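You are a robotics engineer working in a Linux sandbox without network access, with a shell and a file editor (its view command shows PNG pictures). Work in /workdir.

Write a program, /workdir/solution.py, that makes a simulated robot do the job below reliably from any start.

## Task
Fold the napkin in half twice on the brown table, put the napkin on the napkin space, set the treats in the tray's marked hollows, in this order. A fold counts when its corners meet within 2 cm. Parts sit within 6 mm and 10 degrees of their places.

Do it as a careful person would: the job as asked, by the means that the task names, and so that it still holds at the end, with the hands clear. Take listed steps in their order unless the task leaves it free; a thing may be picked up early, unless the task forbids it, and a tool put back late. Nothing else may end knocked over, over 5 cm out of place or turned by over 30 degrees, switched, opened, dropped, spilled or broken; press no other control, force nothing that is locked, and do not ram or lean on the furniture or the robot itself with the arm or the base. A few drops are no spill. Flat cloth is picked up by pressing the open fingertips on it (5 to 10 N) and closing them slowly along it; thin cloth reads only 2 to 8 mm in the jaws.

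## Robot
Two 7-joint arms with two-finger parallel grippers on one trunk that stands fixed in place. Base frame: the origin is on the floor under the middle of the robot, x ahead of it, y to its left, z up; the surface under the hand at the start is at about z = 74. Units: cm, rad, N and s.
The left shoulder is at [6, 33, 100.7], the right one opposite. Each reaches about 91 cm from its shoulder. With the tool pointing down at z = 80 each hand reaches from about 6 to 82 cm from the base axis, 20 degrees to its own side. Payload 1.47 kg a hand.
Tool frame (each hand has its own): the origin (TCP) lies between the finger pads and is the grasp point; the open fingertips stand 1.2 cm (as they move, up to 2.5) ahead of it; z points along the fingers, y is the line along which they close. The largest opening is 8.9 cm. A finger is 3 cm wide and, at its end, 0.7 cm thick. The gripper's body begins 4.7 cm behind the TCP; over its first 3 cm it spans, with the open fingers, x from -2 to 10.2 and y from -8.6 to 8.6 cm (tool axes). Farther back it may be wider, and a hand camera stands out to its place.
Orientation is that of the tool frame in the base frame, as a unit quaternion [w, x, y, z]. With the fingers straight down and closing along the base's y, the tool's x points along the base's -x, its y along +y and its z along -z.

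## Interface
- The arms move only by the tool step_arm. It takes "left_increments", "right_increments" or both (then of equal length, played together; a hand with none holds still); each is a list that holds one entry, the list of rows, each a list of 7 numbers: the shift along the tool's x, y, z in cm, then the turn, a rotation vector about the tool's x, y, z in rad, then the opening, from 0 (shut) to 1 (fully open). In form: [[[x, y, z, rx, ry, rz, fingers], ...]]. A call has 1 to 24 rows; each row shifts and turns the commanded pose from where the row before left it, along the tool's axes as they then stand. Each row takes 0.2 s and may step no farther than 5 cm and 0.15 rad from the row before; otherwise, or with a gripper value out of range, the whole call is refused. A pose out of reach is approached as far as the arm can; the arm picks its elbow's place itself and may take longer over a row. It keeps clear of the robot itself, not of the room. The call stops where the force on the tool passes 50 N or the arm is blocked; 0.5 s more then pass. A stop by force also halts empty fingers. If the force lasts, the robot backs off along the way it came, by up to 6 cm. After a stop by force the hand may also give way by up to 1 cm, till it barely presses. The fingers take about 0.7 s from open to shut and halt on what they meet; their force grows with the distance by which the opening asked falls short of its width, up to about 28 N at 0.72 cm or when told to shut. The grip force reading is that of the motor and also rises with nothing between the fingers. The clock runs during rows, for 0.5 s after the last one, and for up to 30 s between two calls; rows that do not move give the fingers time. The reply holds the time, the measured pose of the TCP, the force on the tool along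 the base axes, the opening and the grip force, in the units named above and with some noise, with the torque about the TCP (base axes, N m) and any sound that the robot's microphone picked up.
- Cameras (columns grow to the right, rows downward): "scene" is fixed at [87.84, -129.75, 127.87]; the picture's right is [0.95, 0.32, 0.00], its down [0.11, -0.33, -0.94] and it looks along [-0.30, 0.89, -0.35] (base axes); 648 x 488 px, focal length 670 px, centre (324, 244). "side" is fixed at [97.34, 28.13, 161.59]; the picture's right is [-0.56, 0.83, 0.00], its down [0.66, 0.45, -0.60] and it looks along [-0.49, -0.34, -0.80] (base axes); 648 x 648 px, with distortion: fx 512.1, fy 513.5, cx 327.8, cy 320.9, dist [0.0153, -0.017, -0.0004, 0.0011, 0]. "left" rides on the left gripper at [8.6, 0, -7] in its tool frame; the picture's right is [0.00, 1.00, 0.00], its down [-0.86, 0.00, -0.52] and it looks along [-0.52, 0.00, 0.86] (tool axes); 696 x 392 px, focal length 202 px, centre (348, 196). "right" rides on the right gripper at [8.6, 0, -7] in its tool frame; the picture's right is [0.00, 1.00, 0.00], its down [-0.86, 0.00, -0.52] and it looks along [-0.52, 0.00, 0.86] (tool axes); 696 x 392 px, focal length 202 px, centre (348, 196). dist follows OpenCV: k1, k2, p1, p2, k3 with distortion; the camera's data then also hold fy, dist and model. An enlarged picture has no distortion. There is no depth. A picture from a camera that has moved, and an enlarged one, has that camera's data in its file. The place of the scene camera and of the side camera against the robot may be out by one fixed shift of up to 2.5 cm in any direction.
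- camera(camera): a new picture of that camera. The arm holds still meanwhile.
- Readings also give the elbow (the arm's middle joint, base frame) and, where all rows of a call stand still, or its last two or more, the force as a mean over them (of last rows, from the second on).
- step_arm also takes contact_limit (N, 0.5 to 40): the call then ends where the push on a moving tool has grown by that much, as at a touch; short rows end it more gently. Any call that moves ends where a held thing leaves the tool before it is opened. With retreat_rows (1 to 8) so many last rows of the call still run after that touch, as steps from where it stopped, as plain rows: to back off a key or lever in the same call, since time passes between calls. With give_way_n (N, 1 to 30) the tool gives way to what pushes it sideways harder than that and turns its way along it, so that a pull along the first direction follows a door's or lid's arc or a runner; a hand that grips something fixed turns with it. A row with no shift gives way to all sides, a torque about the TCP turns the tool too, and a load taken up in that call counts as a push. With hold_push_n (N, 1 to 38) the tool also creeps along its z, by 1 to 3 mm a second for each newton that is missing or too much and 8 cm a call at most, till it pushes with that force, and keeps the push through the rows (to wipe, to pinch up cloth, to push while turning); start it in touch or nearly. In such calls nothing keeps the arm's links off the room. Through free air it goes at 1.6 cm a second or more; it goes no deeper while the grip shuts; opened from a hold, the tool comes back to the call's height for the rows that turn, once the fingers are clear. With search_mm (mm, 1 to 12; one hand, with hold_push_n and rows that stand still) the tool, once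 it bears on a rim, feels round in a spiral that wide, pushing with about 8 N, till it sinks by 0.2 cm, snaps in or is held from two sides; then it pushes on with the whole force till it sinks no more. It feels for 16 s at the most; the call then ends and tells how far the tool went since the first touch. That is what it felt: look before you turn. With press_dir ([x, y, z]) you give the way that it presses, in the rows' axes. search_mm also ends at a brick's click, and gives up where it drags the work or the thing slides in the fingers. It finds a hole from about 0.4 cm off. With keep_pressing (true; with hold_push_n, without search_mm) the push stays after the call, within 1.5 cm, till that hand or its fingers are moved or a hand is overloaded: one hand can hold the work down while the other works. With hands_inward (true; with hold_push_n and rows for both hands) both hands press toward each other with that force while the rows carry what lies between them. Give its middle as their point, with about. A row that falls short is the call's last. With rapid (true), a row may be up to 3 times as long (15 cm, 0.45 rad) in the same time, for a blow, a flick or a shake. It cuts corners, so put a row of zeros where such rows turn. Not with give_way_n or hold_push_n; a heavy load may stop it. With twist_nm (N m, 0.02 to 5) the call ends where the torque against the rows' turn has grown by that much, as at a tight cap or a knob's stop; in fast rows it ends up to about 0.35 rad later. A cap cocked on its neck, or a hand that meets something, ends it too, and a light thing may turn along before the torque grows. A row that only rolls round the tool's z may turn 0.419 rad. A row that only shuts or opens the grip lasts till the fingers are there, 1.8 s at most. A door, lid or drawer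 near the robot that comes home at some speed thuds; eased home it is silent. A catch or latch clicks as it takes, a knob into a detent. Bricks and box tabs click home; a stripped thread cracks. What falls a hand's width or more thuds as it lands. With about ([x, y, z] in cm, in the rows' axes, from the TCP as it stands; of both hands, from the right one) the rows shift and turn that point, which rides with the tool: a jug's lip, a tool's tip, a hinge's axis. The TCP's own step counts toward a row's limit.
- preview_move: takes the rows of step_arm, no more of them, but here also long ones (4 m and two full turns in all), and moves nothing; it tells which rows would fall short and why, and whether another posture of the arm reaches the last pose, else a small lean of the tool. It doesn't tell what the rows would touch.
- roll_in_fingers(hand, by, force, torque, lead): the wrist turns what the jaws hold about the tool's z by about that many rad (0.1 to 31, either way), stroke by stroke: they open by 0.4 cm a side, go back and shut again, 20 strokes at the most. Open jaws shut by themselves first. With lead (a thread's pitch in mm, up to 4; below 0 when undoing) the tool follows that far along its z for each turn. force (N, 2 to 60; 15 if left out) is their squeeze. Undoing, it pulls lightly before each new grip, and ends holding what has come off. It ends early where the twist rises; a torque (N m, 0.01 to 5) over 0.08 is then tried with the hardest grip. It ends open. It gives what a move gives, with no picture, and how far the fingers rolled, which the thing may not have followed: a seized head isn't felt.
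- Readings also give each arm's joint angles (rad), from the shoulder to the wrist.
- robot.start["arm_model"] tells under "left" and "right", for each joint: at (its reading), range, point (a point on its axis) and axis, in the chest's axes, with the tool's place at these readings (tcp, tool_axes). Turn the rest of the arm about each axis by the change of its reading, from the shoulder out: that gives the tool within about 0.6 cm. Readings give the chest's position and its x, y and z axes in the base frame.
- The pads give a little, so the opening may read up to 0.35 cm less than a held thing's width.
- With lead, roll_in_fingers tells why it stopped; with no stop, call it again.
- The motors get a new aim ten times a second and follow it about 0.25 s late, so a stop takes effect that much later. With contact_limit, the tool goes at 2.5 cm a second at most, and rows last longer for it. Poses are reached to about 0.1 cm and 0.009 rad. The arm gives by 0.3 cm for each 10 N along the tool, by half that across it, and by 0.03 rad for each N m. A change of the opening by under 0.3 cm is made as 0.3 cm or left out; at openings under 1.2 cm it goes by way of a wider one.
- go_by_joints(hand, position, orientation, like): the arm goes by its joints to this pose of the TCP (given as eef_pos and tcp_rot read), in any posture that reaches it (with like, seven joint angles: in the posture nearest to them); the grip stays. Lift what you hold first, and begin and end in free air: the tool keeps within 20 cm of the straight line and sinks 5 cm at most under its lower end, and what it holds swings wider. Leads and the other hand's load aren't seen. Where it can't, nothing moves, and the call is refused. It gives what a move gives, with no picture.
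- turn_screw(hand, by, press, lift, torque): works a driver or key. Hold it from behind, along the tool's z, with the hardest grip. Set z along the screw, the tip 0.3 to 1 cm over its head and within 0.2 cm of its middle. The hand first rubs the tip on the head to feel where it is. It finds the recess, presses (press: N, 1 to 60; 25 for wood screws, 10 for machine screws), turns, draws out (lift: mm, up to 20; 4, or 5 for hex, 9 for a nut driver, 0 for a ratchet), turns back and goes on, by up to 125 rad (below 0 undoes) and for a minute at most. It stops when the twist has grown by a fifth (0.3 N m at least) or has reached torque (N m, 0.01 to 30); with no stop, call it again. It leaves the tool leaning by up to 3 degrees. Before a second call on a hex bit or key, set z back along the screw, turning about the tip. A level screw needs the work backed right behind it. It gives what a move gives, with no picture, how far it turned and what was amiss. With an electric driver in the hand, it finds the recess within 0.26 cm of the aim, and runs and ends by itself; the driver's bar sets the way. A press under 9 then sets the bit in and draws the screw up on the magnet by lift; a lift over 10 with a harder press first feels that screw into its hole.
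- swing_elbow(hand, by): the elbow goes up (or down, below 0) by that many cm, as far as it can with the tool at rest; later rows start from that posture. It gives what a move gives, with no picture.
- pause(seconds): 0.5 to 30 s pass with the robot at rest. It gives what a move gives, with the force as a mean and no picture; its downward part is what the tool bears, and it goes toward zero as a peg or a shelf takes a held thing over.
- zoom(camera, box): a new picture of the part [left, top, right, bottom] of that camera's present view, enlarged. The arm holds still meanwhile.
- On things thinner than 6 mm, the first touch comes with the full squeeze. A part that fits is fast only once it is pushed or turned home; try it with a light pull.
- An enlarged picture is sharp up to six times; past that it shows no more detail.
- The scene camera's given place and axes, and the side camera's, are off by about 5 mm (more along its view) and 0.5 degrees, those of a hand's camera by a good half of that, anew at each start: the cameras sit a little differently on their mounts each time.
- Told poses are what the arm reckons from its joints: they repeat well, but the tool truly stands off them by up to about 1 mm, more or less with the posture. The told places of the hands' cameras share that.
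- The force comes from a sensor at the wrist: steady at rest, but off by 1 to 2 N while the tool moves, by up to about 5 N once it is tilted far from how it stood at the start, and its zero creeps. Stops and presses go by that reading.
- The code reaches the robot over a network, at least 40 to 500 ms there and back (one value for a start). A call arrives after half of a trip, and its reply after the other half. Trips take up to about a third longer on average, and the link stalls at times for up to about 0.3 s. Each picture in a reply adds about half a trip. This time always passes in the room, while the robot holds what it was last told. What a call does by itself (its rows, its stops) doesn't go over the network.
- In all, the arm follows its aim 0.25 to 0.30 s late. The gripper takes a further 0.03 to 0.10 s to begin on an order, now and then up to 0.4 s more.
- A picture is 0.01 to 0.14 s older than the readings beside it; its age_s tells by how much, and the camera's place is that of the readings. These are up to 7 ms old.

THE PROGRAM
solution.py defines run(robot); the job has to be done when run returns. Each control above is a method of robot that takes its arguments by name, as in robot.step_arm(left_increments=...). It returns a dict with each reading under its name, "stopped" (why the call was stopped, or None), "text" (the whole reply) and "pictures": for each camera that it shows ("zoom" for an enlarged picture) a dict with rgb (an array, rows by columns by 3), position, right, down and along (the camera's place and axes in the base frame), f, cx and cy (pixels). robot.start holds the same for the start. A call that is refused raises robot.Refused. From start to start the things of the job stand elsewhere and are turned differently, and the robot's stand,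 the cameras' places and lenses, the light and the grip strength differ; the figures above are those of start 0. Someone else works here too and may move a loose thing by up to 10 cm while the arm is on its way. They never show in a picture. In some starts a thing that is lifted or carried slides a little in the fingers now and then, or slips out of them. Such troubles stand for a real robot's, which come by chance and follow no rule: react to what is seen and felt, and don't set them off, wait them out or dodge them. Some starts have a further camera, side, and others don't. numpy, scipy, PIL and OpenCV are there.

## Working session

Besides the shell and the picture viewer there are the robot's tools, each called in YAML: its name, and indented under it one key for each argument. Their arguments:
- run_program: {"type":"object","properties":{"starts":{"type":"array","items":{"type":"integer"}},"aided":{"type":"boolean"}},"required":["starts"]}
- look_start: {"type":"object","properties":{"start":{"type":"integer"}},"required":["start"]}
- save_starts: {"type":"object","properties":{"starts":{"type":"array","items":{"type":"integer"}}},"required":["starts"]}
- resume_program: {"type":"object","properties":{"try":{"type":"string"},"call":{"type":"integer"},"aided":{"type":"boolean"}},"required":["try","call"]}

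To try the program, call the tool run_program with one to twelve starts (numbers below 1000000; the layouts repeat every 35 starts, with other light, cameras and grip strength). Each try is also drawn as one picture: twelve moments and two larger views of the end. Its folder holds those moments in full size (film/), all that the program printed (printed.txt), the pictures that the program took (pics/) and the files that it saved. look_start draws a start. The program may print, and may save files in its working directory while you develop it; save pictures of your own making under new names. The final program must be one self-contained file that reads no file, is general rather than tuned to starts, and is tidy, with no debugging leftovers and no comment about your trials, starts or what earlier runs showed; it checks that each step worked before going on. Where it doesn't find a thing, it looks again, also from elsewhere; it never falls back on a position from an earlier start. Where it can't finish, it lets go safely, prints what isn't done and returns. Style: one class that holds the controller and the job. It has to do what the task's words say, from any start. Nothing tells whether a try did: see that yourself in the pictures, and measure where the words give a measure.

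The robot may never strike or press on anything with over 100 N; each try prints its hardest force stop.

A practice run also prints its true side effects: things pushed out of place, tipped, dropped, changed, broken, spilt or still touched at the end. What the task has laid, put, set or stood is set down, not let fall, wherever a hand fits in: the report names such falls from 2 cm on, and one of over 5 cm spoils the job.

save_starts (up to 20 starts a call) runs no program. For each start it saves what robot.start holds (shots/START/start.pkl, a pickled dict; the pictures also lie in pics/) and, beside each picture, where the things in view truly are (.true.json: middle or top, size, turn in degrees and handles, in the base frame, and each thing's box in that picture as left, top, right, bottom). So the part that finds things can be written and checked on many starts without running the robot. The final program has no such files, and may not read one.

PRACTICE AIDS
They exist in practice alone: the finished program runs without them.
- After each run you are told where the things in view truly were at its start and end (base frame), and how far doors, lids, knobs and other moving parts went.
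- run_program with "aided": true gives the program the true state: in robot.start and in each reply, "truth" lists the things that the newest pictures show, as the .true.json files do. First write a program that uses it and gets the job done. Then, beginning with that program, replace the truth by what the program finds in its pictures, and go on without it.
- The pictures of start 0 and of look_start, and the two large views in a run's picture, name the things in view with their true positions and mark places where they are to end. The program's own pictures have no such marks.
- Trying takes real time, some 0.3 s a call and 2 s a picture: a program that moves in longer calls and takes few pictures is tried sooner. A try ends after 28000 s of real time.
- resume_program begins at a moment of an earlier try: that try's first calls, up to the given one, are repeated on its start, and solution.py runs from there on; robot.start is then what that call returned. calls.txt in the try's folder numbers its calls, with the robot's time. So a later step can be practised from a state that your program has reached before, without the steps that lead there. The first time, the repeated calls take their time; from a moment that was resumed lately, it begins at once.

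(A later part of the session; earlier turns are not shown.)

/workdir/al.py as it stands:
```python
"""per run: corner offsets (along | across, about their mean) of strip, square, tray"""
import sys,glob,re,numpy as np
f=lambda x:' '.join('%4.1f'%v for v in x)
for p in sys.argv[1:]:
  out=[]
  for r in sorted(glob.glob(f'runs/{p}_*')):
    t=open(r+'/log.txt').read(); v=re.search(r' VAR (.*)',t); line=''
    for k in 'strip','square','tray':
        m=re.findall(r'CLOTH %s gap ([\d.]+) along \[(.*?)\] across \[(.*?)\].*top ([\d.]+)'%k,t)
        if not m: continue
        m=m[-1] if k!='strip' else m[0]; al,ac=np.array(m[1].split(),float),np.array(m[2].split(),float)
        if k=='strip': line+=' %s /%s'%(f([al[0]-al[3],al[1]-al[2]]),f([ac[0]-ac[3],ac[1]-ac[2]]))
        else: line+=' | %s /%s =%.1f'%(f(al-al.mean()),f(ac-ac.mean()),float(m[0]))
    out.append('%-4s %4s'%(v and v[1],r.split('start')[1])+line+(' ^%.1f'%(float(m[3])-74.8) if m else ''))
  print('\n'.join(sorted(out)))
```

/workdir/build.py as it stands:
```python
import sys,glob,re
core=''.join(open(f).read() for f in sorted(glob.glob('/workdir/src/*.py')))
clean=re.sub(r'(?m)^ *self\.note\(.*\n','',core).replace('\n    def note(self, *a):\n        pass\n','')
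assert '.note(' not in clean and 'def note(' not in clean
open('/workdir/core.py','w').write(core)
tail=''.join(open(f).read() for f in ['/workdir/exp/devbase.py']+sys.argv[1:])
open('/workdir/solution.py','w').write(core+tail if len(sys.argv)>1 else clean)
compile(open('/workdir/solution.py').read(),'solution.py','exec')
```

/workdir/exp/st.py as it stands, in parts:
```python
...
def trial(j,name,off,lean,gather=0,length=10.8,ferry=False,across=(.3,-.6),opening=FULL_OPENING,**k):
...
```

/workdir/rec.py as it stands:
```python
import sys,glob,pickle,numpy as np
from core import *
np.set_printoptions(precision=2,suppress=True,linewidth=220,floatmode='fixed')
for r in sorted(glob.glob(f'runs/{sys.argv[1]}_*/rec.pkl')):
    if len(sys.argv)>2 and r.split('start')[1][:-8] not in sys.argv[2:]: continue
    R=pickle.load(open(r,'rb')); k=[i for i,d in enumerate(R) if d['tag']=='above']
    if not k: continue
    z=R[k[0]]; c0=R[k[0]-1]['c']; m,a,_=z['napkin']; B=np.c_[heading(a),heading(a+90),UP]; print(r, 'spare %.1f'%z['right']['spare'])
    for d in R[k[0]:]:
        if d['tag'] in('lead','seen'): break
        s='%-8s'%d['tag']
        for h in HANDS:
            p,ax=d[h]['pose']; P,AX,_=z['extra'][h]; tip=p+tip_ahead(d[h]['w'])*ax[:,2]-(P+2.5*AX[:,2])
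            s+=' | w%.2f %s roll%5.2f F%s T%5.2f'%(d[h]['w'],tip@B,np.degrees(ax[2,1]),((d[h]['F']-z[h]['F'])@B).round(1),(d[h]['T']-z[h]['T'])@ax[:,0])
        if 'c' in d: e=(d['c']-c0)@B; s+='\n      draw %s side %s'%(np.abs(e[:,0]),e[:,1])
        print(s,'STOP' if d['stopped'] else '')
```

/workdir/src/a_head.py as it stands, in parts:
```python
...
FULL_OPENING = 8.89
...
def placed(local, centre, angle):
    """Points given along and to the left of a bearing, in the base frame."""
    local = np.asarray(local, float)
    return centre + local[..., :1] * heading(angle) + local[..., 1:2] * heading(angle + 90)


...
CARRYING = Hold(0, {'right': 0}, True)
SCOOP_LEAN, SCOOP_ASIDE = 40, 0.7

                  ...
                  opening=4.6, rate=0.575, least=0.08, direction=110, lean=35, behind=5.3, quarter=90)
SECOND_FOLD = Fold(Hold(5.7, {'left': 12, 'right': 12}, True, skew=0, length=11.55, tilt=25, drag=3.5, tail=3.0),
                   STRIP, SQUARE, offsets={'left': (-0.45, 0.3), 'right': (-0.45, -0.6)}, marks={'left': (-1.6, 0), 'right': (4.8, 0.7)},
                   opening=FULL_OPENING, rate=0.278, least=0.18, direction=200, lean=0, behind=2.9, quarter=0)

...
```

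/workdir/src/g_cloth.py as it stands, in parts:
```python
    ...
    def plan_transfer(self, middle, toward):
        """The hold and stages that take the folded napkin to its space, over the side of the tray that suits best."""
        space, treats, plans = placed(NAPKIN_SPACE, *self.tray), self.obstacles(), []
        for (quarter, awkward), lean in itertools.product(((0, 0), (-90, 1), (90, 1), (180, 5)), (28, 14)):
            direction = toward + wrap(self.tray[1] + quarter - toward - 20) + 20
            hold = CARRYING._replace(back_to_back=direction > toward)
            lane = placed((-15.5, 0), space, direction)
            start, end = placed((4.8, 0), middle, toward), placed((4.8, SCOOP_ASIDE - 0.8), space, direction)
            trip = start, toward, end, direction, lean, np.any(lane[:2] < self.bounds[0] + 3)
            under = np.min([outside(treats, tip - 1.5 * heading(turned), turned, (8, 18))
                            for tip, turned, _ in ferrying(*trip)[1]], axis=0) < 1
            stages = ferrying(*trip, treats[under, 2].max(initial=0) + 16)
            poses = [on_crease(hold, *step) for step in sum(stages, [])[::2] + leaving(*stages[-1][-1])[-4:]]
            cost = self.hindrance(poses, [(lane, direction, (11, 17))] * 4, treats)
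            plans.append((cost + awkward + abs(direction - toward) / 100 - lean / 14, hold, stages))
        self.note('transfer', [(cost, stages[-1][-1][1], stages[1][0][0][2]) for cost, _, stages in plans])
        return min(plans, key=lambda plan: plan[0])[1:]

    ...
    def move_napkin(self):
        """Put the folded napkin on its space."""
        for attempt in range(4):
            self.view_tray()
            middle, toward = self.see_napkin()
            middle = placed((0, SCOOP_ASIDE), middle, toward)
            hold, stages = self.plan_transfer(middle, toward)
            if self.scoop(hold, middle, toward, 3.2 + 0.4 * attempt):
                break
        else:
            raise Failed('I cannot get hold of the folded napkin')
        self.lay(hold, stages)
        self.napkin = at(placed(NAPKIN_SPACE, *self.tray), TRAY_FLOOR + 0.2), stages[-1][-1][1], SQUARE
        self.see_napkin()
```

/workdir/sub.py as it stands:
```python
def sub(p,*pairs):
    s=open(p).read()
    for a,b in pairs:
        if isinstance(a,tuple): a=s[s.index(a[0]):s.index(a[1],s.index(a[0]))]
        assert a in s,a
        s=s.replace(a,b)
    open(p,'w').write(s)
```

```bash
cd /workdir
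python - <<'E'
from sub import sub
sub('src/a_head.py',("SCOOP_LEAN, SCOOP_ASIDE = 40, 0.7","SCOOP_LEAN, SCOOP_ASIDE, SCOOP_DEPTH = 40, 0.7, 3.2"),
("length=11.55","length=12.0"),("offsets={'left': (-0.45, 0.3), 'right': (-0.45, -0.6)}","offsets={'left': (-0.35, 0.3), 'right': (-0.35, -0.6)}"),
("opening=FULL_OPENING, rate=0.278, least=0.18, direction=200, lean=0, behind=2.9","opening=8.0, rate=0.278, least=0.18, direction=200, lean=0, behind=3.35"))
sub('src/g_cloth.py',("placed((4.8, 0), middle, toward), placed((4.8, SCOOP_ASIDE - 0.8), space, direction)","placed((8 - SCOOP_DEPTH, 0), middle, toward), placed((8 - SCOOP_DEPTH, SCOOP_ASIDE - 0.8), space, direction)"),
("3.2 + 0.4 * attempt","SCOOP_DEPTH + 0.4 * attempt"))
E
cat > exp/v.py <<'E'
@guarded
def run(j):
    global SCOOP_ASIDE,SCOOP_DEPTH
    name,SCOOP_ASIDE,SCOOP_DEPTH=[('base',.7,3.2),('deep',.7,4.6)][j.start_no//35%2]
    trial(j,name,-.35,0,length=12,opening=8.0,ferry=True)
E
python build.py exp/quick.py exp/st.py exp/v.py; cat exp/devbase.py | sed -n 1,76p; python -c "
print([35*k+l for k in range(52,54) for l in (0,3,5,7,22,28)])"
```

```text
import pickle,time,traceback,os,re
np.set_printoptions(precision=2,suppress=True,linewidth=200,legacy='1.25')
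def fmt(x):
    if isinstance(x,(float,np.floating)): return '%.2f'%x
    if isinstance(x,(tuple,list)): return '('+' '.join(map(fmt,x))+')'
    return str(x).replace('\n',' | ')
TN=dict(milk='small milk bottle',pie='mince pie',orange='small orange',apple='small apple',carrot='carrot',tray='wooden treat tray',napkin='napkin')
class Dev(TreatTrayJob):
    def __init__(s,robot):
        super().__init__(robot); s.T={}; s.t0=time.time(); s.sheet=[]; s.start_no=int(re.search(r'start(\d+)',os.getcwd()).group(1)); s.eat(robot.start); s.n=0
    def eat(s,r):
        for t in r.get('truth') or []:
            k={v:k for k,v in TN.items()}.get(t['name'])
            if k: s.T[k]=t
    def note(s,*a):
        with open('log.txt','a') as f: print('%d|%.0f'%(s.n,s.now['time_s']),*map(fmt,a),file=f)
    def call(s,c,**k):
        s.n+=1
        try: r=super().call(c,**k)
        except s.robot.Refused as e: s.note('REFUSED',c,str(e)[:200]); raise
        s.eat(r)
        if r.get('stopped') and 'contact_limit' not in k: s.note('STOPPED',c,r['stopped'],r['text'][:200])
        if c=='zoom' and k['camera'] in HANDS:
            with open('cams.txt','a') as f: print(s.n,k['camera'],*s.mount[k['camera']],file=f)
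        return r
    def follow(s,w,*a,**k):
        ok=super().follow(w,*a,**k)
        if not ok and not s.now['stopped']: s.note('SHORT',{h:(s.pose(h)[0]-w[-1][h][0]).round(1) for h in w[-1]},s.now['text'][:200])
        return ok
    def snapshot(s,tag,c,rad=24,cam='scene'):
        P=s.robot.start['pictures'][cam]; H,W=P['rgb'].shape[:2]
        v=np.array(c,float)-P['position']; z=v@P['along']; u=P['cx']+P['f']*(v@P['right'])/z; w=P['cy']+P['f']*(v@P['down'])/z
        a=P['f']*rad/z; b=a*.75
        r=s.call('zoom',camera=cam,box=[int(np.clip(u-a,0,W-20)),int(np.clip(w-b,0,H-20)),int(np.clip(u+a,20,W)),int(np.clip(w+b,20,H))])
        im=cv2.resize(r['pictures']['zoom']['rgb'][...,::-1],(400,300),interpolation=cv2.INTER_AREA)
        cv2.putText(im,tag,(4,16),0,.55,(255,255,0),2); s.sheet.append(im)
        ims=s.sheet+[im*0]*(-len(s.sheet)%4)
        cv2.imwrite('sheet.png',np.vstack([np.hstack(ims[i:i+4]) for i in range(0,len(ims),4)]))
    def report_treats(s):
        out=[]
        if 'tray' not in s.T: return ''
        for n in WANTED:
            t=s.T[n]; h=placed(TREATS[n].hollow,np.array(s.T['tray']['centre']),s.tray[1])
            out.append('%s %.2f z%.1f t%s'%(n[:3],apart(t['centre'],h),t['centre'][2],t['tilt']))
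        return ' '.join(out)
def guarded(f):
    def run(robot):
        j=Dev(robot)
        try: f(j)
        except Exception as e:
            j.note(traceback.format_exc()); print('EXC',repr(e)[:100])
    return run
class Dev(Dev):
    def cloth(s,tag,rad=16,c=None):
        m,a,size=s.napkin; s.snapshot(tag,m if c is None else c,rad)
        t=s.T.get('napkin')
        if not t: return
        c=np.array(t['own_corners']); B=np.c_[heading(a),heading(a+90),UP]; k=(c-m)@B
        if size==STRIP: s.gap=max(np.linalg.norm(c[0]-c[3]),np.linalg.norm(c[1]-c[2]))
        else: s.gap=max(np.linalg.norm(p-q) for p in c for q in c)
        s.note('CLOTH',tag,'gap',s.gap,'along',k[:,0].round(1),'across',k[:,1].round(1),'z',c[:,2],'top',t['top_z'],'open',t['lies_open'],'ctr',((np.array(t['centre'])-m)@B).round(1),'at',m,a)
        s.gaps=getattr(s,'gaps',[])+['%s %.1f'%(tag,s.gap)]
    def see_napkin(s):
        before=s.napkin
        try: return super().see_napkin()
        finally:
            s.note('expected-off',(s.napkin[0]-before[0])@np.c_[heading(before[1]),heading(before[1]+90)],s.napkin[1]-before[1])
            s.cloth({OPEN:'open',STRIP:'strip',SQUARE:'square' if s.napkin[0][2]<74.5 else 'tray'}[s.napkin[2]],20 if s.napkin[2]!=SQUARE else 13)
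    def lead(s,hold,steps):
        super().lead(hold,steps); s.note('led',[s.width(h) for h in hold.splay],'real %.0f'%(time.time()-s.t0))
        if len(steps)==10:
            s.snapshot('hang',steps[-1][0]-7*UP,18); t=s.T.get('napkin'); a=steps[-1][1]
            if t: s.note('HANG',((np.array(t['own_corners'])-steps[-1][0])@np.c_[heading(a),heading(a+90),UP]).T.round(1).tolist())
    def pinch(s,poses,*a):
        super().pinch(poses,*a); s.ws=getattr(s,'ws',[])+[s.width(h) for h in poses]
[1820, 1823, 1825, 1827, 1842, 1848, 1855, 1858, 1860, 1862, 1877, 1883]
```

run_program:
  starts: [1820,1823,1825,1827,1842,1848,1855,1858,1860,1862,1877,1883]
  aided: true

```text
start 1820: the program ran to its end; ended at 137 s after 48 calls; force stops 0; side effects: none; picture: runs/058_start1820/film.png
truly, at the start (base frame, cm): napkin middle [50.6, 17.4, 74.2], its own corners [[34.8, 33.2, 74.0], [34.2, 2.1, 74.0], [66.2, 1.1, 74.1], [66.8, 33.1, 74.0]], 100% lying open; brown table top [66.0, -5.0, 74.0], turned -90.0 degrees; napkin space top [47.1, -22.0, 74.8], turned -94.0 degrees; wooden treat tray middle [46.5, -31.1, 74.9], turned -94.0 degrees; small milk bottle middle [65.7, -58.3, 79.2], turned 145.0 degrees; mince pie middle [78.3, -30.0, 75.4], turned -69.0 degrees; small orange middle [68.8, -30.3, 76.2], turned 134.0 degrees; small apple middle [78.0, -13.7, 76.4], turned -91.0 degrees; carrot middle [64.8, -11.9, 75.1], turned 25.0 degrees
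truly, at the end (base frame, cm): napkin middle [47.3, -22.1, 75.3], its own corners [[55.0, -15.0, 75.8], [53.9, -15.3, 75.5], [54.9, -16.2, 74.8], [55.1, -15.6, 76.0]], 22% lying open; brown table top [66.0, -5.0, 74.0], turned -90.0 degrees; napkin space top [47.1, -22.0, 74.8], turned -94.0 degrees; wooden treat tray middle [46.5, -31.1, 74.9], turned -94.0 degrees; small milk bottle middle [65.7, -58.3, 79.2], turned 145.0 degrees; mince pie middle [78.3, -30.0, 75.4], turned -69.0 degrees; small orange middle [68.8, -30.3, 76.2], turned 134.0 degrees; small apple middle [78.0, -13.7, 76.4], turned -91.0 degrees; carrot middle [64.8, -11.9, 75.1], turned 25.0 degrees
base strip 0.5 square 1.2 square 1.2 tray 1.6 real 565

start 1823: the program ran to its end; ended at 107 s after 47 calls; force stops 0; side effects: none; picture: runs/058_start1823/film.png
truly, at the start (base frame, cm): napkin middle [44.7, 30.1, 74.2], its own corners [[27.3, 44.2, 74.0], [30.0, 13.2, 74.0], [61.9, 15.6, 74.1], [59.2, 47.4, 74.0]], 100% lying open; brown table top [61.0, 5.0, 74.0], turned -90.0 degrees; napkin space top [42.1, -15.2, 74.8], turned -92.0 degrees; wooden treat tray middle [41.8, -24.3, 74.9], turned -92.0 degrees; small milk bottle middle [68.8, -18.4, 79.2], turned 52.0 degrees; mince pie middle [59.8, -11.5, 75.4], turned -129.0 degrees; small orange middle [69.5, -33.1, 76.2], turned 64.0 degrees; small apple middle [73.4, 6.1, 76.4], turned -31.0 degrees; carrot middle [64.9, 1.6, 75.1], turned 8.0 degrees
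truly, at the end (base frame, cm): napkin middle [41.9, -15.6, 75.3], its own corners [[49.4, -7.9, 74.8], [48.3, -8.9, 75.0], [48.9, -8.5, 74.8], [49.1, -7.9, 75.1]], 21% lying open; brown table top [61.0, 5.0, 74.0], turned -90.0 degrees; napkin space top [42.1, -15.2, 74.8], turned -92.0 degrees; wooden treat tray middle [41.8, -24.3, 74.9], turned -92.0 degrees; small milk bottle middle [68.8, -18.4, 79.2], turned 52.0 degrees; mince pie middle [59.8, -11.5, 75.4], turned -129.0 degrees; small orange middle [69.5, -33.1, 76.2], turned 64.0 degrees; small apple middle [73.4, 6.1, 76.4], turned -31.0 degrees; carrot middle [64.9, 1.6, 75.1], turned 8.0 degrees
base strip 0.3 square 1.6 square 1.6 tray 1.5 real 403

start 1825: the program ran to its end; ended at 126 s after 48 calls; force stops 0; side effects: none; picture: runs/058_start1825/film.png
truly, at the start (base frame, cm): napkin middle [58.3, 21.1, 74.2], its own corners [[47.5, 40.7, 74.0], [38.4, 11.0, 74.0], [68.8, 1.2, 74.1], [78.2, 31.7, 74.0]], 100% lying open; brown table top [71.0, -5.0, 74.0], turned -90.0 degrees; napkin space top [52.2, -12.8, 74.8], turned -90.0 degrees; wooden treat tray middle [52.3, -22.0, 74.9], turned -90.0 degrees; small milk bottle middle [65.3, -48.9, 79.2], turned -101.0 degrees; mince pie middle [85.8, -33.3, 75.4], turned -131.0 degrees; small orange middle [77.8, -23.9, 76.2], turned -39.0 degrees; small apple middle [67.7, -60.7, 76.4], turned 44.0 degrees; carrot middle [68.9, -15.4, 75.1], turned -10.0 degrees
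truly, at the end (base frame, cm): napkin middle [52.4, -12.9, 75.3], its own corners [[59.3, -6.0, 74.9], [58.9, -5.5, 74.8], [60.3, -6.0, 74.8], [59.6, -6.3, 75.4]], 21% lying open; brown table top [71.0, -5.0, 74.0], turned -90.0 degrees; napkin space top [52.2, -12.8, 74.8], turned -90.0 degrees; wooden treat tray middle [52.3, -22.0, 74.9], turned -90.0 degrees; small milk bottle middle [65.3, -48.9, 79.2], turned -101.0 degrees; mince pie middle [85.8, -33.3, 75.4], turned -131.0 degrees; small orange middle [77.8, -23.9, 76.2], turned -39.0 degrees; small apple middle [67.7, -60.7, 76.4], turned 44.0 degrees; carrot middle [68.9, -15.4, 75.1], turned -10.0 degrees
base strip 0.2 square 1.0 square 1.0 tray 1.5 real 548

start 1827: the program ran to its end; ended at 131 s after 47 calls; force stops 0; side effects: none; picture: runs/058_start1827/film.png
truly, at the start (base frame, cm): napkin middle [56.4, 20.9, 74.2], its own corners [[35.8, 29.6, 74.0], [47.0, 0.6, 74.0], [77.0, 11.8, 74.1], [65.4, 41.6, 74.0]], 100% lying open; brown table top [66.0, -5.0, 74.0], turned -90.0 degrees; napkin space top [44.4, -21.4, 74.8], turned -87.0 degrees; wooden treat tray middle [44.8, -30.5, 74.9], turned -87.0 degrees; small milk bottle middle [65.6, -55.0, 79.2], turned 137.0 degrees; mince pie middle [64.4, -28.0, 75.4], turned -146.0 degrees; small orange middle [66.1, -45.3, 76.2], turned 88.0 degrees; small apple middle [81.1, -13.1, 76.4], turned 45.0 degrees; carrot middle [69.7, -16.3, 75.1], turned -17.0 degrees
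truly, at the end (base frame, cm): napkin middle [44.7, -21.6, 75.4], its own corners [[52.0, -14.3, 75.1], [50.9, -13.9, 75.2], [50.8, -13.8, 74.8], [51.6, -14.7, 75.3]], 22% lying open; brown table top [66.0, -5.0, 74.0], turned -90.0 degrees; napkin space top [44.4, -21.4, 74.8], turned -87.0 degrees; wooden treat tray middle [44.8, -30.5, 74.9], turned -87.0 degrees; small milk bottle middle [65.6, -55.0, 79.2], turned 137.0 degrees; mince pie middle [64.4, -28.0, 75.4], turned -146.0 degrees; small orange middle [66.1, -45.3, 76.2], turned 88.0 degrees; small apple middle [81.1, -13.1, 76.4], turned 45.0 degrees; carrot middle [69.7, -16.3, 75.1], turned -17.0 degrees
base strip 0.5 square 1.2 square 1.2 tray 1.3 real 529

start 1842: the program ran to its end; ended at 132 s after 49 calls; force stops 0; side effects: none; picture: runs/058_start1842/film.png
truly, at the start (base frame, cm): napkin middle [52.0, 27.6, 74.2], its own corners [[34.3, 41.3, 74.0], [37.7, 10.4, 74.0], [69.6, 13.5, 74.1], [66.0, 45.2, 74.0]], 100% lying open; brown table top [61.0, 5.0, 74.0], turned -90.0 degrees; napkin space top [41.6, -8.6, 74.8], turned -88.0 degrees; wooden treat tray middle [41.9, -17.8, 74.9], turned -88.0 degrees; small milk bottle middle [55.6, -43.3, 79.2], turned -176.0 degrees; mince pie middle [72.7, 9.1, 75.4], turned -95.0 degrees; small orange middle [59.3, -10.7, 76.2], turned -115.0 degrees; small apple middle [69.3, -31.8, 76.4], turned -48.0 degrees; carrot middle [61.3, 0.8, 75.1], turned -35.0 degrees; blue greeting card middle [87.0, 17.0, 79.3], turned -81.0 degrees; green greeting card middle [87.0, 33.0, 79.3], turned -96.0 degrees
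truly, at the end (base frame, cm): napkin middle [41.6, -8.1, 75.3], its own corners [[48.6, -0.5, 74.8], [49.7, -2.3, 75.2], [48.9, -2.2, 75.2], [48.7, -0.6, 74.9]], 23% lying open; brown table top [61.0, 5.0, 74.0], turned -90.0 degrees; napkin space top [41.6, -8.6, 74.8], turned -88.0 degrees; wooden treat tray middle [41.9, -17.8, 74.9], turned -88.0 degrees; small milk bottle middle [55.6, -43.3, 79.2], turned -176.0 degrees; mince pie middle [72.7, 9.1, 75.4], turned -95.0 degrees; small orange middle [59.3, -10.7, 76.2], turned -115.0 degrees; small apple middle [69.3, -31.8, 76.4], turned -48.0 degrees; carrot middle [61.3, 0.8, 75.1], turned -35.0 degrees
base strip 0.4 square 0.9 square 0.9 tray 2.1 real 544

start 1848: the program ran to its end; ended at 123 s after 48 calls; force stops 0; side effects: none; picture: runs/058_start1848/film.png
truly, at the start (base frame, cm): napkin middle [57.3, 12.7, 74.2], its own corners [[39.7, 26.6, 74.0], [42.9, -4.4, 74.0], [74.7, -1.6, 74.1], [71.5, 30.2, 74.0]], 100% lying open; brown table top [66.0, -10.0, 74.0], turned -90.0 degrees; napkin space top [45.8, -30.8, 74.8], turned -84.0 degrees; wooden treat tray middle [46.8, -39.9, 74.9], turned -84.0 degrees; small milk bottle middle [77.5, -13.5, 79.2], turned -134.0 degrees; mince pie middle [63.2, -11.4, 75.4], turned -149.0 degrees; small orange middle [68.9, -53.9, 76.2], turned 117.0 degrees; small apple middle [67.6, -25.2, 76.4], turned -160.0 degrees; carrot middle [70.3, -12.4, 75.1], turned -5.0 degrees
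truly, at the end (base frame, cm): napkin middle [46.0, -31.0, 75.2], its own corners [[52.5, -23.0, 74.8], [52.6, -23.9, 75.0], [52.2, -23.5, 74.9], [52.3, -23.2, 75.5]], 22% lying open; brown table top [66.0, -10.0, 74.0], turned -90.0 degrees; napkin space top [45.8, -30.8, 74.8], turned -84.0 degrees; wooden treat tray middle [46.8, -39.9, 74.9], turned -84.0 degrees; small milk bottle middle [77.5, -13.5, 79.2], turned -134.0 degrees; mince pie middle [63.2, -11.4, 75.4], turned -149.0 degrees; small orange middle [68.9, -53.9, 76.2], turned 117.0 degrees; small apple middle [67.6, -25.2, 76.4], turned -160.0 degrees; carrot middle [70.3, -12.4, 75.1], turned -5.0 degrees
base strip 0.1 square 0.9 square 0.9 tray 0.8 real 546

start 1855: the program ran to its end; ended at 108 s after 48 calls; force stops 0; side effects: none; picture: runs/058_start1855/film.png
truly, at the start (base frame, cm): napkin middle [50.6, 17.4, 74.2], its own corners [[34.8, 33.2, 74.0], [34.2, 2.1, 74.0], [66.2, 1.1, 74.1], [66.8, 33.1, 74.0]], 100% lying open; brown table top [66.0, -5.0, 74.0], turned -90.0 degrees; napkin space top [47.1, -22.0, 74.8], turned -94.0 degrees; wooden treat tray middle [46.5, -31.1, 74.9], turned -94.0 degrees; small milk bottle middle [65.7, -58.3, 79.2], turned 145.0 degrees; mince pie middle [78.3, -30.0, 75.4], turned -69.0 degrees; small orange middle [68.8, -30.3, 76.2], turned 134.0 degrees; small apple middle [78.0, -13.7, 76.4], turned -91.0 degrees; carrot middle [64.8, -11.9, 75.1], turned 25.0 degrees
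truly, at the end (base frame, cm): napkin middle [47.2, -21.1, 75.4], its own corners [[54.3, -14.5, 76.7], [54.2, -14.3, 75.3], [53.8, -14.3, 74.8], [54.4, -14.2, 76.9]], 21% lying open; brown table top [66.0, -5.0, 74.0], turned -90.0 degrees; napkin space top [47.1, -22.0, 74.8], turned -94.0 degrees; wooden treat tray middle [46.5, -31.1, 74.9], turned -94.0 degrees; small milk bottle middle [65.7, -58.3, 79.2], turned 145.0 degrees; mince pie middle [78.3, -30.0, 75.4], turned -69.0 degrees; small orange middle [68.8, -30.3, 76.2], turned 134.0 degrees; small apple middle [78.0, -13.7, 76.4], turned -91.0 degrees; carrot middle [64.8, -11.9, 75.1], turned 25.0 degrees
deep strip 0.7 square 2.0 square 2.0 tray 2.2 real 442

start 1858: the program ran to its end; ended at 127 s after 48 calls; force stops 0; side effects: none; picture: runs/058_start1858/film.png
truly, at the start (base frame, cm): napkin middle [44.7, 30.1, 74.2], its own corners [[27.3, 44.2, 74.0], [30.0, 13.2, 74.0], [61.9, 15.6, 74.1], [59.2, 47.4, 74.0]], 100% lying open; brown table top [61.0, 5.0, 74.0], turned -90.0 degrees; napkin space top [42.1, -15.2, 74.8], turned -92.0 degrees; wooden treat tray middle [41.8, -24.3, 74.9], turned -92.0 degrees; small milk bottle middle [68.8, -18.4, 79.2], turned 52.0 degrees; mince pie middle [59.8, -11.5, 75.4], turned -129.0 degrees; small orange middle [69.5, -33.1, 76.2], turned 64.0 degrees; small apple middle [73.4, 6.1, 76.4], turned -31.0 degrees; carrot middle [64.9, 1.6, 75.1], turned 8.0 degrees
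truly, at the end (base frame, cm): napkin middle [42.2, -14.2, 75.3], its own corners [[49.5, -7.0, 74.9], [48.9, -7.1, 74.8], [49.1, -7.1, 74.8], [49.5, -7.2, 75.0]], 21% lying open; brown table top [61.0, 5.0, 74.0], turned -90.0 degrees; napkin space top [42.1, -15.2, 74.8], turned -92.0 degrees; wooden treat tray middle [41.8, -24.3, 74.9], turned -92.0 degrees; small milk bottle middle [68.8, -18.4, 79.2], turned 52.0 degrees; mince pie middle [59.8, -11.5, 75.4], turned -129.0 degrees; small orange middle [69.5, -33.1, 76.2], turned 64.0 degrees; small apple middle [73.4, 6.1, 76.4], turned -31.0 degrees; carrot middle [64.9, 1.6, 75.1], turned 8.0 degrees
deep strip 0.2 square 0.9 square 0.9 tray 0.6 real 531

start 1860: the program ran to its end; ended at 108 s after 48 calls; force stops 0; side effects: none; picture: runs/058_start1860/film.png
truly, at the start (base frame, cm): napkin middle [58.3, 21.1, 74.2], its own corners [[47.5, 40.7, 74.0], [38.4, 11.0, 74.0], [68.8, 1.2, 74.1], [78.2, 31.7, 74.0]], 100% lying open; brown table top [71.0, -5.0, 74.0], turned -90.0 degrees; napkin space top [52.2, -12.9, 74.8], turned -90.0 degrees; wooden treat tray middle [52.3, -22.0, 74.9], turned -90.0 degrees; small milk bottle middle [65.3, -48.9, 79.2], turned -101.0 degrees; mince pie middle [85.8, -33.3, 75.4], turned -131.0 degrees; small orange middle [77.8, -24.0, 76.2], turned -39.0 degrees; small apple middle [67.6, -60.7, 76.4], turned 44.0 degrees; carrot middle [68.9, -15.4, 75.1], turned -10.0 degrees
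truly, at the end (base frame, cm): napkin middle [52.1, -12.5, 75.4], its own corners [[58.8, -4.6, 74.8], [59.6, -6.2, 74.9], [59.5, -6.4, 74.8], [59.0, -5.2, 74.9]], 21% lying open; brown table top [71.0, -5.0, 74.0], turned -90.0 degrees; napkin space top [52.2, -12.9, 74.8], turned -90.0 degrees; wooden treat tray middle [52.3, -22.0, 74.9], turned -90.0 degrees; small milk bottle middle [65.3, -48.9, 79.2], turned -101.0 degrees; mince pie middle [85.8, -33.3, 75.4], turned -131.0 degrees; small orange middle [77.8, -24.0, 76.2], turned -39.0 degrees; small apple middle [67.6, -60.7, 76.4], turned 44.0 degrees; carrot middle [68.9, -15.4, 75.1], turned -10.0 degrees
deep strip 0.3 square 1.2 square 1.2 tray 1.9 real 459

start 1862: the program ran to its end; ended at 125 s after 48 calls; force stops 0; side effects: none; picture: runs/058_start1862/film.png
truly, at the start (base frame, cm): napkin middle [56.4, 20.9, 74.2], its own corners [[35.8, 29.6, 74.0], [47.0, 0.6, 74.0], [77.0, 11.8, 74.1], [65.4, 41.6, 74.0]], 100% lying open; brown table top [66.0, -5.0, 74.0], turned -90.0 degrees; napkin space top [44.4, -21.4, 74.8], turned -87.0 degrees; wooden treat tray middle [44.8, -30.5, 74.9], turned -87.0 degrees; small milk bottle middle [65.6, -55.0, 79.2], turned 137.0 degrees; mince pie middle [64.4, -28.0, 75.4], turned -146.0 degrees; small orange middle [66.1, -45.3, 76.2], turned 88.0 degrees; small apple middle [81.1, -13.1, 76.4], turned 45.0 degrees; carrot middle [69.7, -16.3, 75.1], turned -17.0 degrees
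truly, at the end (base frame, cm): napkin middle [44.5, -20.5, 75.3], its own corners [[51.2, -12.3, 74.8], [51.4, -13.4, 74.9], [51.6, -13.6, 74.8], [50.8, -12.4, 75.2]], 22% lying open; brown table top [66.0, -5.0, 74.0], turned -90.0 degrees; napkin space top [44.4, -21.4, 74.8], turned -87.0 degrees; wooden treat tray middle [44.8, -30.5, 74.9], turned -87.0 degrees; small milk bottle middle [65.6, -55.0, 79.2], turned 137.0 degrees; mince pie middle [64.4, -28.0, 75.4], turned -146.0 degrees; small orange middle [66.1, -45.3, 76.2], turned 88.0 degrees; small apple middle [81.1, -13.1, 76.4], turned 45.0 degrees; carrot middle [69.7, -16.3, 75.1], turned -17.0 degrees
deep strip 0.4 square 1.3 square 1.3 tray 1.5 real 506

start 1877: the program ran to its end; ended at 123 s after 49 calls; force stops 0; side effects: none; picture: runs/058_start1877/film.png
truly, at the start (base frame, cm): napkin middle [52.0, 27.6, 74.2], its own corners [[34.3, 41.3, 74.0], [37.7, 10.4, 74.0], [69.6, 13.5, 74.1], [66.0, 45.2, 74.0]], 100% lying open; brown table top [61.0, 5.0, 74.0], turned -90.0 degrees; napkin space top [41.6, -8.6, 74.8], turned -88.0 degrees; wooden treat tray middle [41.9, -17.8, 74.9], turned -88.0 degrees; small milk bottle middle [55.6, -43.3, 79.2], turned -176.0 degrees; mince pie middle [72.7, 9.1, 75.4], turned -95.0 degrees; small orange middle [59.3, -10.7, 76.2], turned -115.0 degrees; small apple middle [69.3, -31.8, 76.4], turned -48.0 degrees; carrot middle [61.3, 0.8, 75.1], turned -35.0 degrees
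truly, at the end (base frame, cm): napkin middle [41.3, -7.9, 75.3], its own corners [[48.3, 0.1, 74.8], [47.6, -0.2, 74.8], [47.5, -0.2, 74.8], [48.1, -0.2, 75.0]], 23% lying open; brown table top [61.0, 5.0, 74.0], turned -90.0 degrees; napkin space top [41.6, -8.6, 74.8], turned -88.0 degrees; wooden treat tray middle [41.9, -17.8, 74.9], turned -88.0 degrees; small milk bottle middle [55.6, -43.3, 79.2], turned -176.0 degrees; mince pie middle [72.7, 9.1, 75.4], turned -95.0 degrees; small orange middle [59.3, -10.7, 76.2], turned -115.0 degrees; small apple middle [69.3, -31.8, 76.4], turned -48.0 degrees; carrot middle [61.3, 0.8, 75.1], turned -35.0 degrees
deep strip 0.3 square 0.8 square 0.8 tray 0.9 real 480

start 1883: the program ran to its end; ended at 140 s after 48 calls; force stops 0; side effects: none; picture: runs/058_start1883/film.png
truly, at the start (base frame, cm): napkin middle [57.3, 12.7, 74.2], its own corners [[39.7, 26.6, 74.0], [42.9, -4.4, 74.0], [74.7, -1.6, 74.1], [71.5, 30.2, 74.0]], 100% lying open; brown table top [66.0, -10.0, 74.0], turned -90.0 degrees; napkin space top [45.8, -30.8, 74.8], turned -84.0 degrees; wooden treat tray middle [46.8, -39.9, 74.9], turned -84.0 degrees; small milk bottle middle [77.5, -13.5, 79.2], turned -134.0 degrees; mince pie middle [63.2, -11.4, 75.4], turned -149.0 degrees; small orange middle [68.9, -53.9, 76.2], turned 117.0 degrees; small apple middle [67.6, -25.2, 76.4], turned -160.0 degrees; carrot middle [70.3, -12.4, 75.1], turned -5.0 degrees
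truly, at the end (base frame, cm): napkin middle [45.7, -29.6, 75.2], its own corners [[51.7, -21.2, 74.8], [52.3, -21.9, 74.8], [52.5, -22.2, 74.8], [52.0, -21.8, 75.7]], 21% lying open; brown table top [66.0, -10.0, 74.0], turned -90.0 degrees; napkin space top [45.8, -30.8, 74.8], turned -84.0 degrees; wooden treat tray middle [46.8, -39.9, 74.9], turned -84.0 degrees; small milk bottle middle [77.5, -13.5, 79.2], turned -134.0 degrees; mince pie middle [63.2, -11.4, 75.4], turned -149.0 degrees; small orange middle [68.9, -53.9, 76.2], turned 117.0 degrees; small apple middle [67.6, -25.2, 76.4], turned -160.0 degrees; carrot middle [70.3, -12.4, 75.1], turned -5.0 degrees
deep strip 0.3 square 1.5 square 1.5 tray 1.3 real 543
```

```bash
cd /workdir; python al.py 058; python reg.py 058:; python rec.py 058 | grep -E "start|draw" | paste - - | sed 's/runs.058_start//; s/.rec.pkl//'; grep -h "CLOTH square" runs/058_start1855/log.txt runs/058_start1823/log.txt runs/058_start1883/log.txt| cut -c1-200; grep -h "scoop" runs/058_*/log.txt | tr '\n' ' '; cat views.py; cat mont.py
```

```text
base 1820 -0.2  0.0 /-0.2  0.1 | -0.3 -0.2  0.7 -0.1 / 0.2 -0.4  0.3 -0.0 =1.2 | -0.6 -0.2  0.6  0.0 / 0.2 -0.8  0.2  0.4 =1.6 ^1.9
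base 1823 -0.1 -0.3 /-0.2  0.2 | -0.6  0.8  0.5 -0.7 /-0.0  0.1  0.3 -0.3 =1.6 | -0.5  0.6  0.2 -0.4 / 0.5 -0.6 -0.0  0.2 =1.5 ^2.1
base 1825  0.1  0.0 /-0.2  0.2 |  0.1 -0.6  0.1  0.4 /-0.2 -0.2  0.2  0.1 =1.0 |  0.1 -0.4  0.1  0.4 /-0.2 -0.6  0.8  0.1 =1.5 ^2.4
base 1827  0.1  0.2 /-0.2 -0.4 |  0.0 -0.4  0.0  0.3 / 0.6 -0.5 -0.3  0.3 =1.2 |  0.2 -0.3 -0.4  0.6 / 0.7 -0.4 -0.5  0.3 =1.3 ^3.0
base 1842  0.0 -0.1 /-0.3  0.0 | -0.3  0.4  0.4 -0.4 /-0.2  0.3  0.1 -0.2 =0.9 | -1.0  0.9  0.8 -0.8 /-0.3  0.7 -0.1 -0.2 =2.1 ^2.0
base 1848  0.1  0.0 / 0.1  0.0 | -0.4  0.1  0.4 -0.2 /-0.0  0.1  0.2 -0.2 =0.9 | -0.4  0.4  0.1 -0.2 / 0.2  0.2 -0.2 -0.1 =0.8 ^1.7
deep 1855  0.6 -0.3 /-0.4  0.4 |  0.3 -0.1  0.0 -0.2 / 0.0  0.0  0.1 -0.1 =2.0 |  0.2 -0.1  0.1 -0.2 / 0.1  0.0 -0.4  0.2 =2.2 ^2.2
deep 1858 -0.1  0.0 /-0.1  0.3 | -0.0 -0.2 -0.0  0.3 / 0.1 -0.2 -0.2  0.3 =0.9 | -0.1  0.1  0.1  0.1 / 0.2 -0.4 -0.2  0.2 =0.6 ^2.1
deep 1860 -0.2 -0.1 /-0.2  0.0 | -0.6  0.2  0.5  0.1 /-0.3 -0.0  0.3  0.1 =1.2 | -1.0  0.6  0.8 -0.4 /-0.4  0.4  0.3 -0.2 =1.9 ^2.8
deep 1862  0.0  0.2 / 0.3 -0.3 | -0.5  0.1  0.7 -0.3 /-0.1 -0.1  0.4 -0.3 =1.4 | -0.6  0.5  0.7 -0.6 / 0.0  0.1  0.3 -0.4 =1.5 ^2.1
deep 1877  0.1  0.3 / 0.3  0.0 | -0.1 -0.3  0.4 -0.1 / 0.4 -0.3 -0.0 -0.0 =0.8 | -0.2  0.1  0.1  0.1 / 0.4 -0.3 -0.4  0.2 =0.8 ^2.0
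deep 1883 -0.2 -0.2 /-0.2  0.1 | -0.6  0.1  0.6 -0.1 /-0.4  0.4  0.5 -0.4 =1.5 | -0.6  0.1  0.5  0.0 /-0.3  0.2  0.3 -0.1 =1.3 ^1.6
modes: tang U-L 3-0 2-1 | radial U-L 3-0 2-1
== base 6 gaps [1.12 1.48] z [0.23 0.35 0.08 0.57]
square [-0.27  0.01  0.40 -0.25  0.18  0.07] [0.68 0.21 0.45 0.32 0.17 0.19]
tray   [-0.12  0.16  0.26 -0.47  0.26 -0.16] [0.85 0.26 0.78 0.48 0.19 0.40]
change [ 0.15  0.15 -0.14 -0.22  0.08 -0.24] [0.56 0.22 0.48 0.26 0.06 0.34]
slope  [0.93 0.73 1.44 1.30 1.01 1.07]
== deep 6 gaps [1.30 1.40] z [0.33 0.12 0.00 0.65]
square [-0.32  0.13  0.44 -0.13  0.15  0.13] [0.55 0.41 0.25 0.20 0.21 0.12]
tray   [-0.41  0.15  0.11 -0.40  0.18  0.11] [0.73 0.32 0.21 0.18 0.22 0.16]
change [-0.09  0.02 -0.33 -0.27  0.02 -0.02] [0.41 0.26 0.27 0.07 0.05 0.23]
slope  [ 1.10  0.60  0.25  0.88  0.98 -0.50]
1820 spare 11.6	      draw [3.78 4.21 5.68 4.10] side [-0.42 -0.17  0.47 -0.43] 
1823 spare 9.7	      draw [3.85 4.49 4.55 3.90] side [-0.33  0.05  0.18 -0.46] 
1825 spare 3.8	      draw [4.00 4.30 4.37 4.22] side [-0.18 -0.15 -0.03 -0.14] 
1827 spare 11.2	      draw [4.04 4.37 4.42 4.19] side [-0.21 -0.30 -0.17 -0.38] 
1842 spare 3.5	      draw [3.61 4.34 4.39 3.74] side [-0.46 -0.06 -0.15 -0.64] 
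1848 spare 14.3	      draw [3.52 4.37 4.37 3.93] side [-0.58  0.04  0.04 -0.62] 
1855 spare 11.6	      draw [3.95 5.09 5.06 4.30] side [-0.47  0.53  0.62 -0.37] 
1858 spare 9.5	      draw [4.10 4.29 5.59 4.16] side [-0.22 -0.24  0.27 -0.35] 
1860 spare 2.5	      draw [4.20 4.55 4.76 4.19] side [-0.19  0.11  0.40 -0.51] 
1862 spare 11.0	      draw [3.58 4.62 4.71 3.80] side [-0.79  0.16  0.20 -0.78] 
1877 spare 3.2	      draw [3.90 4.47 4.64 3.99] side [0.25 0.17 0.49 0.21] 
1883 spare 14.4	      draw [3.85 4.40 4.74 3.91] side [-0.26 -0.07  0.17 -0.39] 
34|82 CLOTH square gap 2.02 along [-7.9 -8.3 -8.2 -8.4] across [7.3 7.3 7.4 7.2] z [76.  74.3 74.  76. ] top 76.80 open 0.21 ctr [-1.   0.7  0.8] at [44.54 13.07 74.  ] 200.00
35|82 CLOTH square gap 2.02 along [-7.9 -8.3 -8.2 -8.4] across [7.3 7.3 7.4 7.2] z [76.  74.3 74.  76. ] top 76.80 open 0.21 ctr [-1.   0.7  0.8] at [44.54 13.07 74.  ] 200.00
33|83 CLOTH square gap 1.58 along [-8.6 -7.2 -7.5 -8.7] across [8.  8.1 8.3 7.7] z [74.  74.1 74.  74.1] top 77.20 open 0.22 ctr [-1.   0.7  0.8] at [44.94 13.07 74.  ] 200.00
34|83 CLOTH square gap 1.58 along [-8.6 -7.2 -7.5 -8.7] across [8.  8.1 8.3 7.7] z [74.  74.1 74.  74.1] top 77.20 open 0.22 ctr [-1.   0.7  0.8] at [44.94 13.07 74.  ] 200.00
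34|110 CLOTH square gap 1.48 along [-9.  -8.3 -7.8 -8.5] across [7.2 8.  8.1 7.2] z [74.  74.1 74.  74.1] top 76.00 open 0.23 ctr [-1.   0.7  0.5] at [44.74 13.07 74.  ] 200.00
35|110 CLOTH square gap 1.48 along [-9.  -8.3 -7.8 -8.5] across [7.2 8.  8.1 7.2] z [74.  74.1 74.  74.1] top 76.00 open 0.23 ctr [-1.   0.7  0.5] at [44.74 13.07 74.  ] 200.00
40|120 scoop 0.24 39|94 scoop 0.23 40|110 scoop 0.24 39|116 scoop 0.24 41|116 scoop 0.23 40|107 scoop 0.23 40|94 scoop 0.36 40|112 scoop 0.26 40|94 scoop 0.24 40|108 scoop 0.24 41|106 scoop 0.20 40|123 scoop 0.27 """views.py PRE start.. : the hand pictures after each cloth step"""
import sys,glob,cv2,numpy as np
rows=[]
for s in sys.argv[2:]:
    P=sorted(glob.glob(f'runs/{sys.argv[1]}_start{s}/pics/*_zoom.png')); n=[int(p.split('/')[-1][:3]) for p in P]
    big=[i for i in range(1,len(n)) if n[i]-n[i-1]>=9][:3]
    ims=[cv2.resize(cv2.imread(P[i]),(533,300),interpolation=cv2.INTER_AREA) for i in big]
    for im,i in zip(ims,big): cv2.putText(im,f'{s}:{n[i]}',(4,18),0,.6,(255,255,0),2)
    rows.append(np.hstack(ims+[np.zeros((300,533,3),'uint8')]*(3-len(ims))))
cv2.imwrite('v/m.png',np.vstack(rows))
import sys,glob,cv2,numpy as np,re
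pre=sys.argv[1]; sel=list(map(int,sys.argv[2].split(','))); sc=float(sys.argv[3]) if len(sys.argv)>3 else 1; per=int(sys.argv[4]) if len(sys.argv)>4 else 1
rows=[]
for r in sorted(glob.glob(f'runs/{pre}_start*'),key=lambda x:int(x.split('start')[1])):
    if len(sys.argv)>5 and r.split('start')[1] not in sys.argv[5].split(','): continue
    im=cv2.imread(r+'/sheet.png')
    if im is None: continue
    cells=[im[y:y+300,x:x+400] for y in range(0,im.shape[0],300) for x in range(0,1600,400)]
    cells=[c for c in cells if c.any()]
    row=np.hstack([cells[i] if -len(cells)<=i<len(cells) else cells[0]*0 for i in sel]); cv2.putText(row,r.split('start')[1],(4,290),0,.9,(0,255,255),2); rows.append(row)
rows+=[rows[0]*0]*(-len(rows)%per)
M=np.vstack([np.hstack(rows[i:i+per]) for i in range(0,len(rows),per)])
cv2.imwrite('v/m.png',cv2.resize(M,None,fx=sc,fy=sc,interpolation=cv2.INTER_AREA))
```

```bash
cd /workdir
python mont.py 058 2,-1 0.8 2
```

```text
(no output)
```

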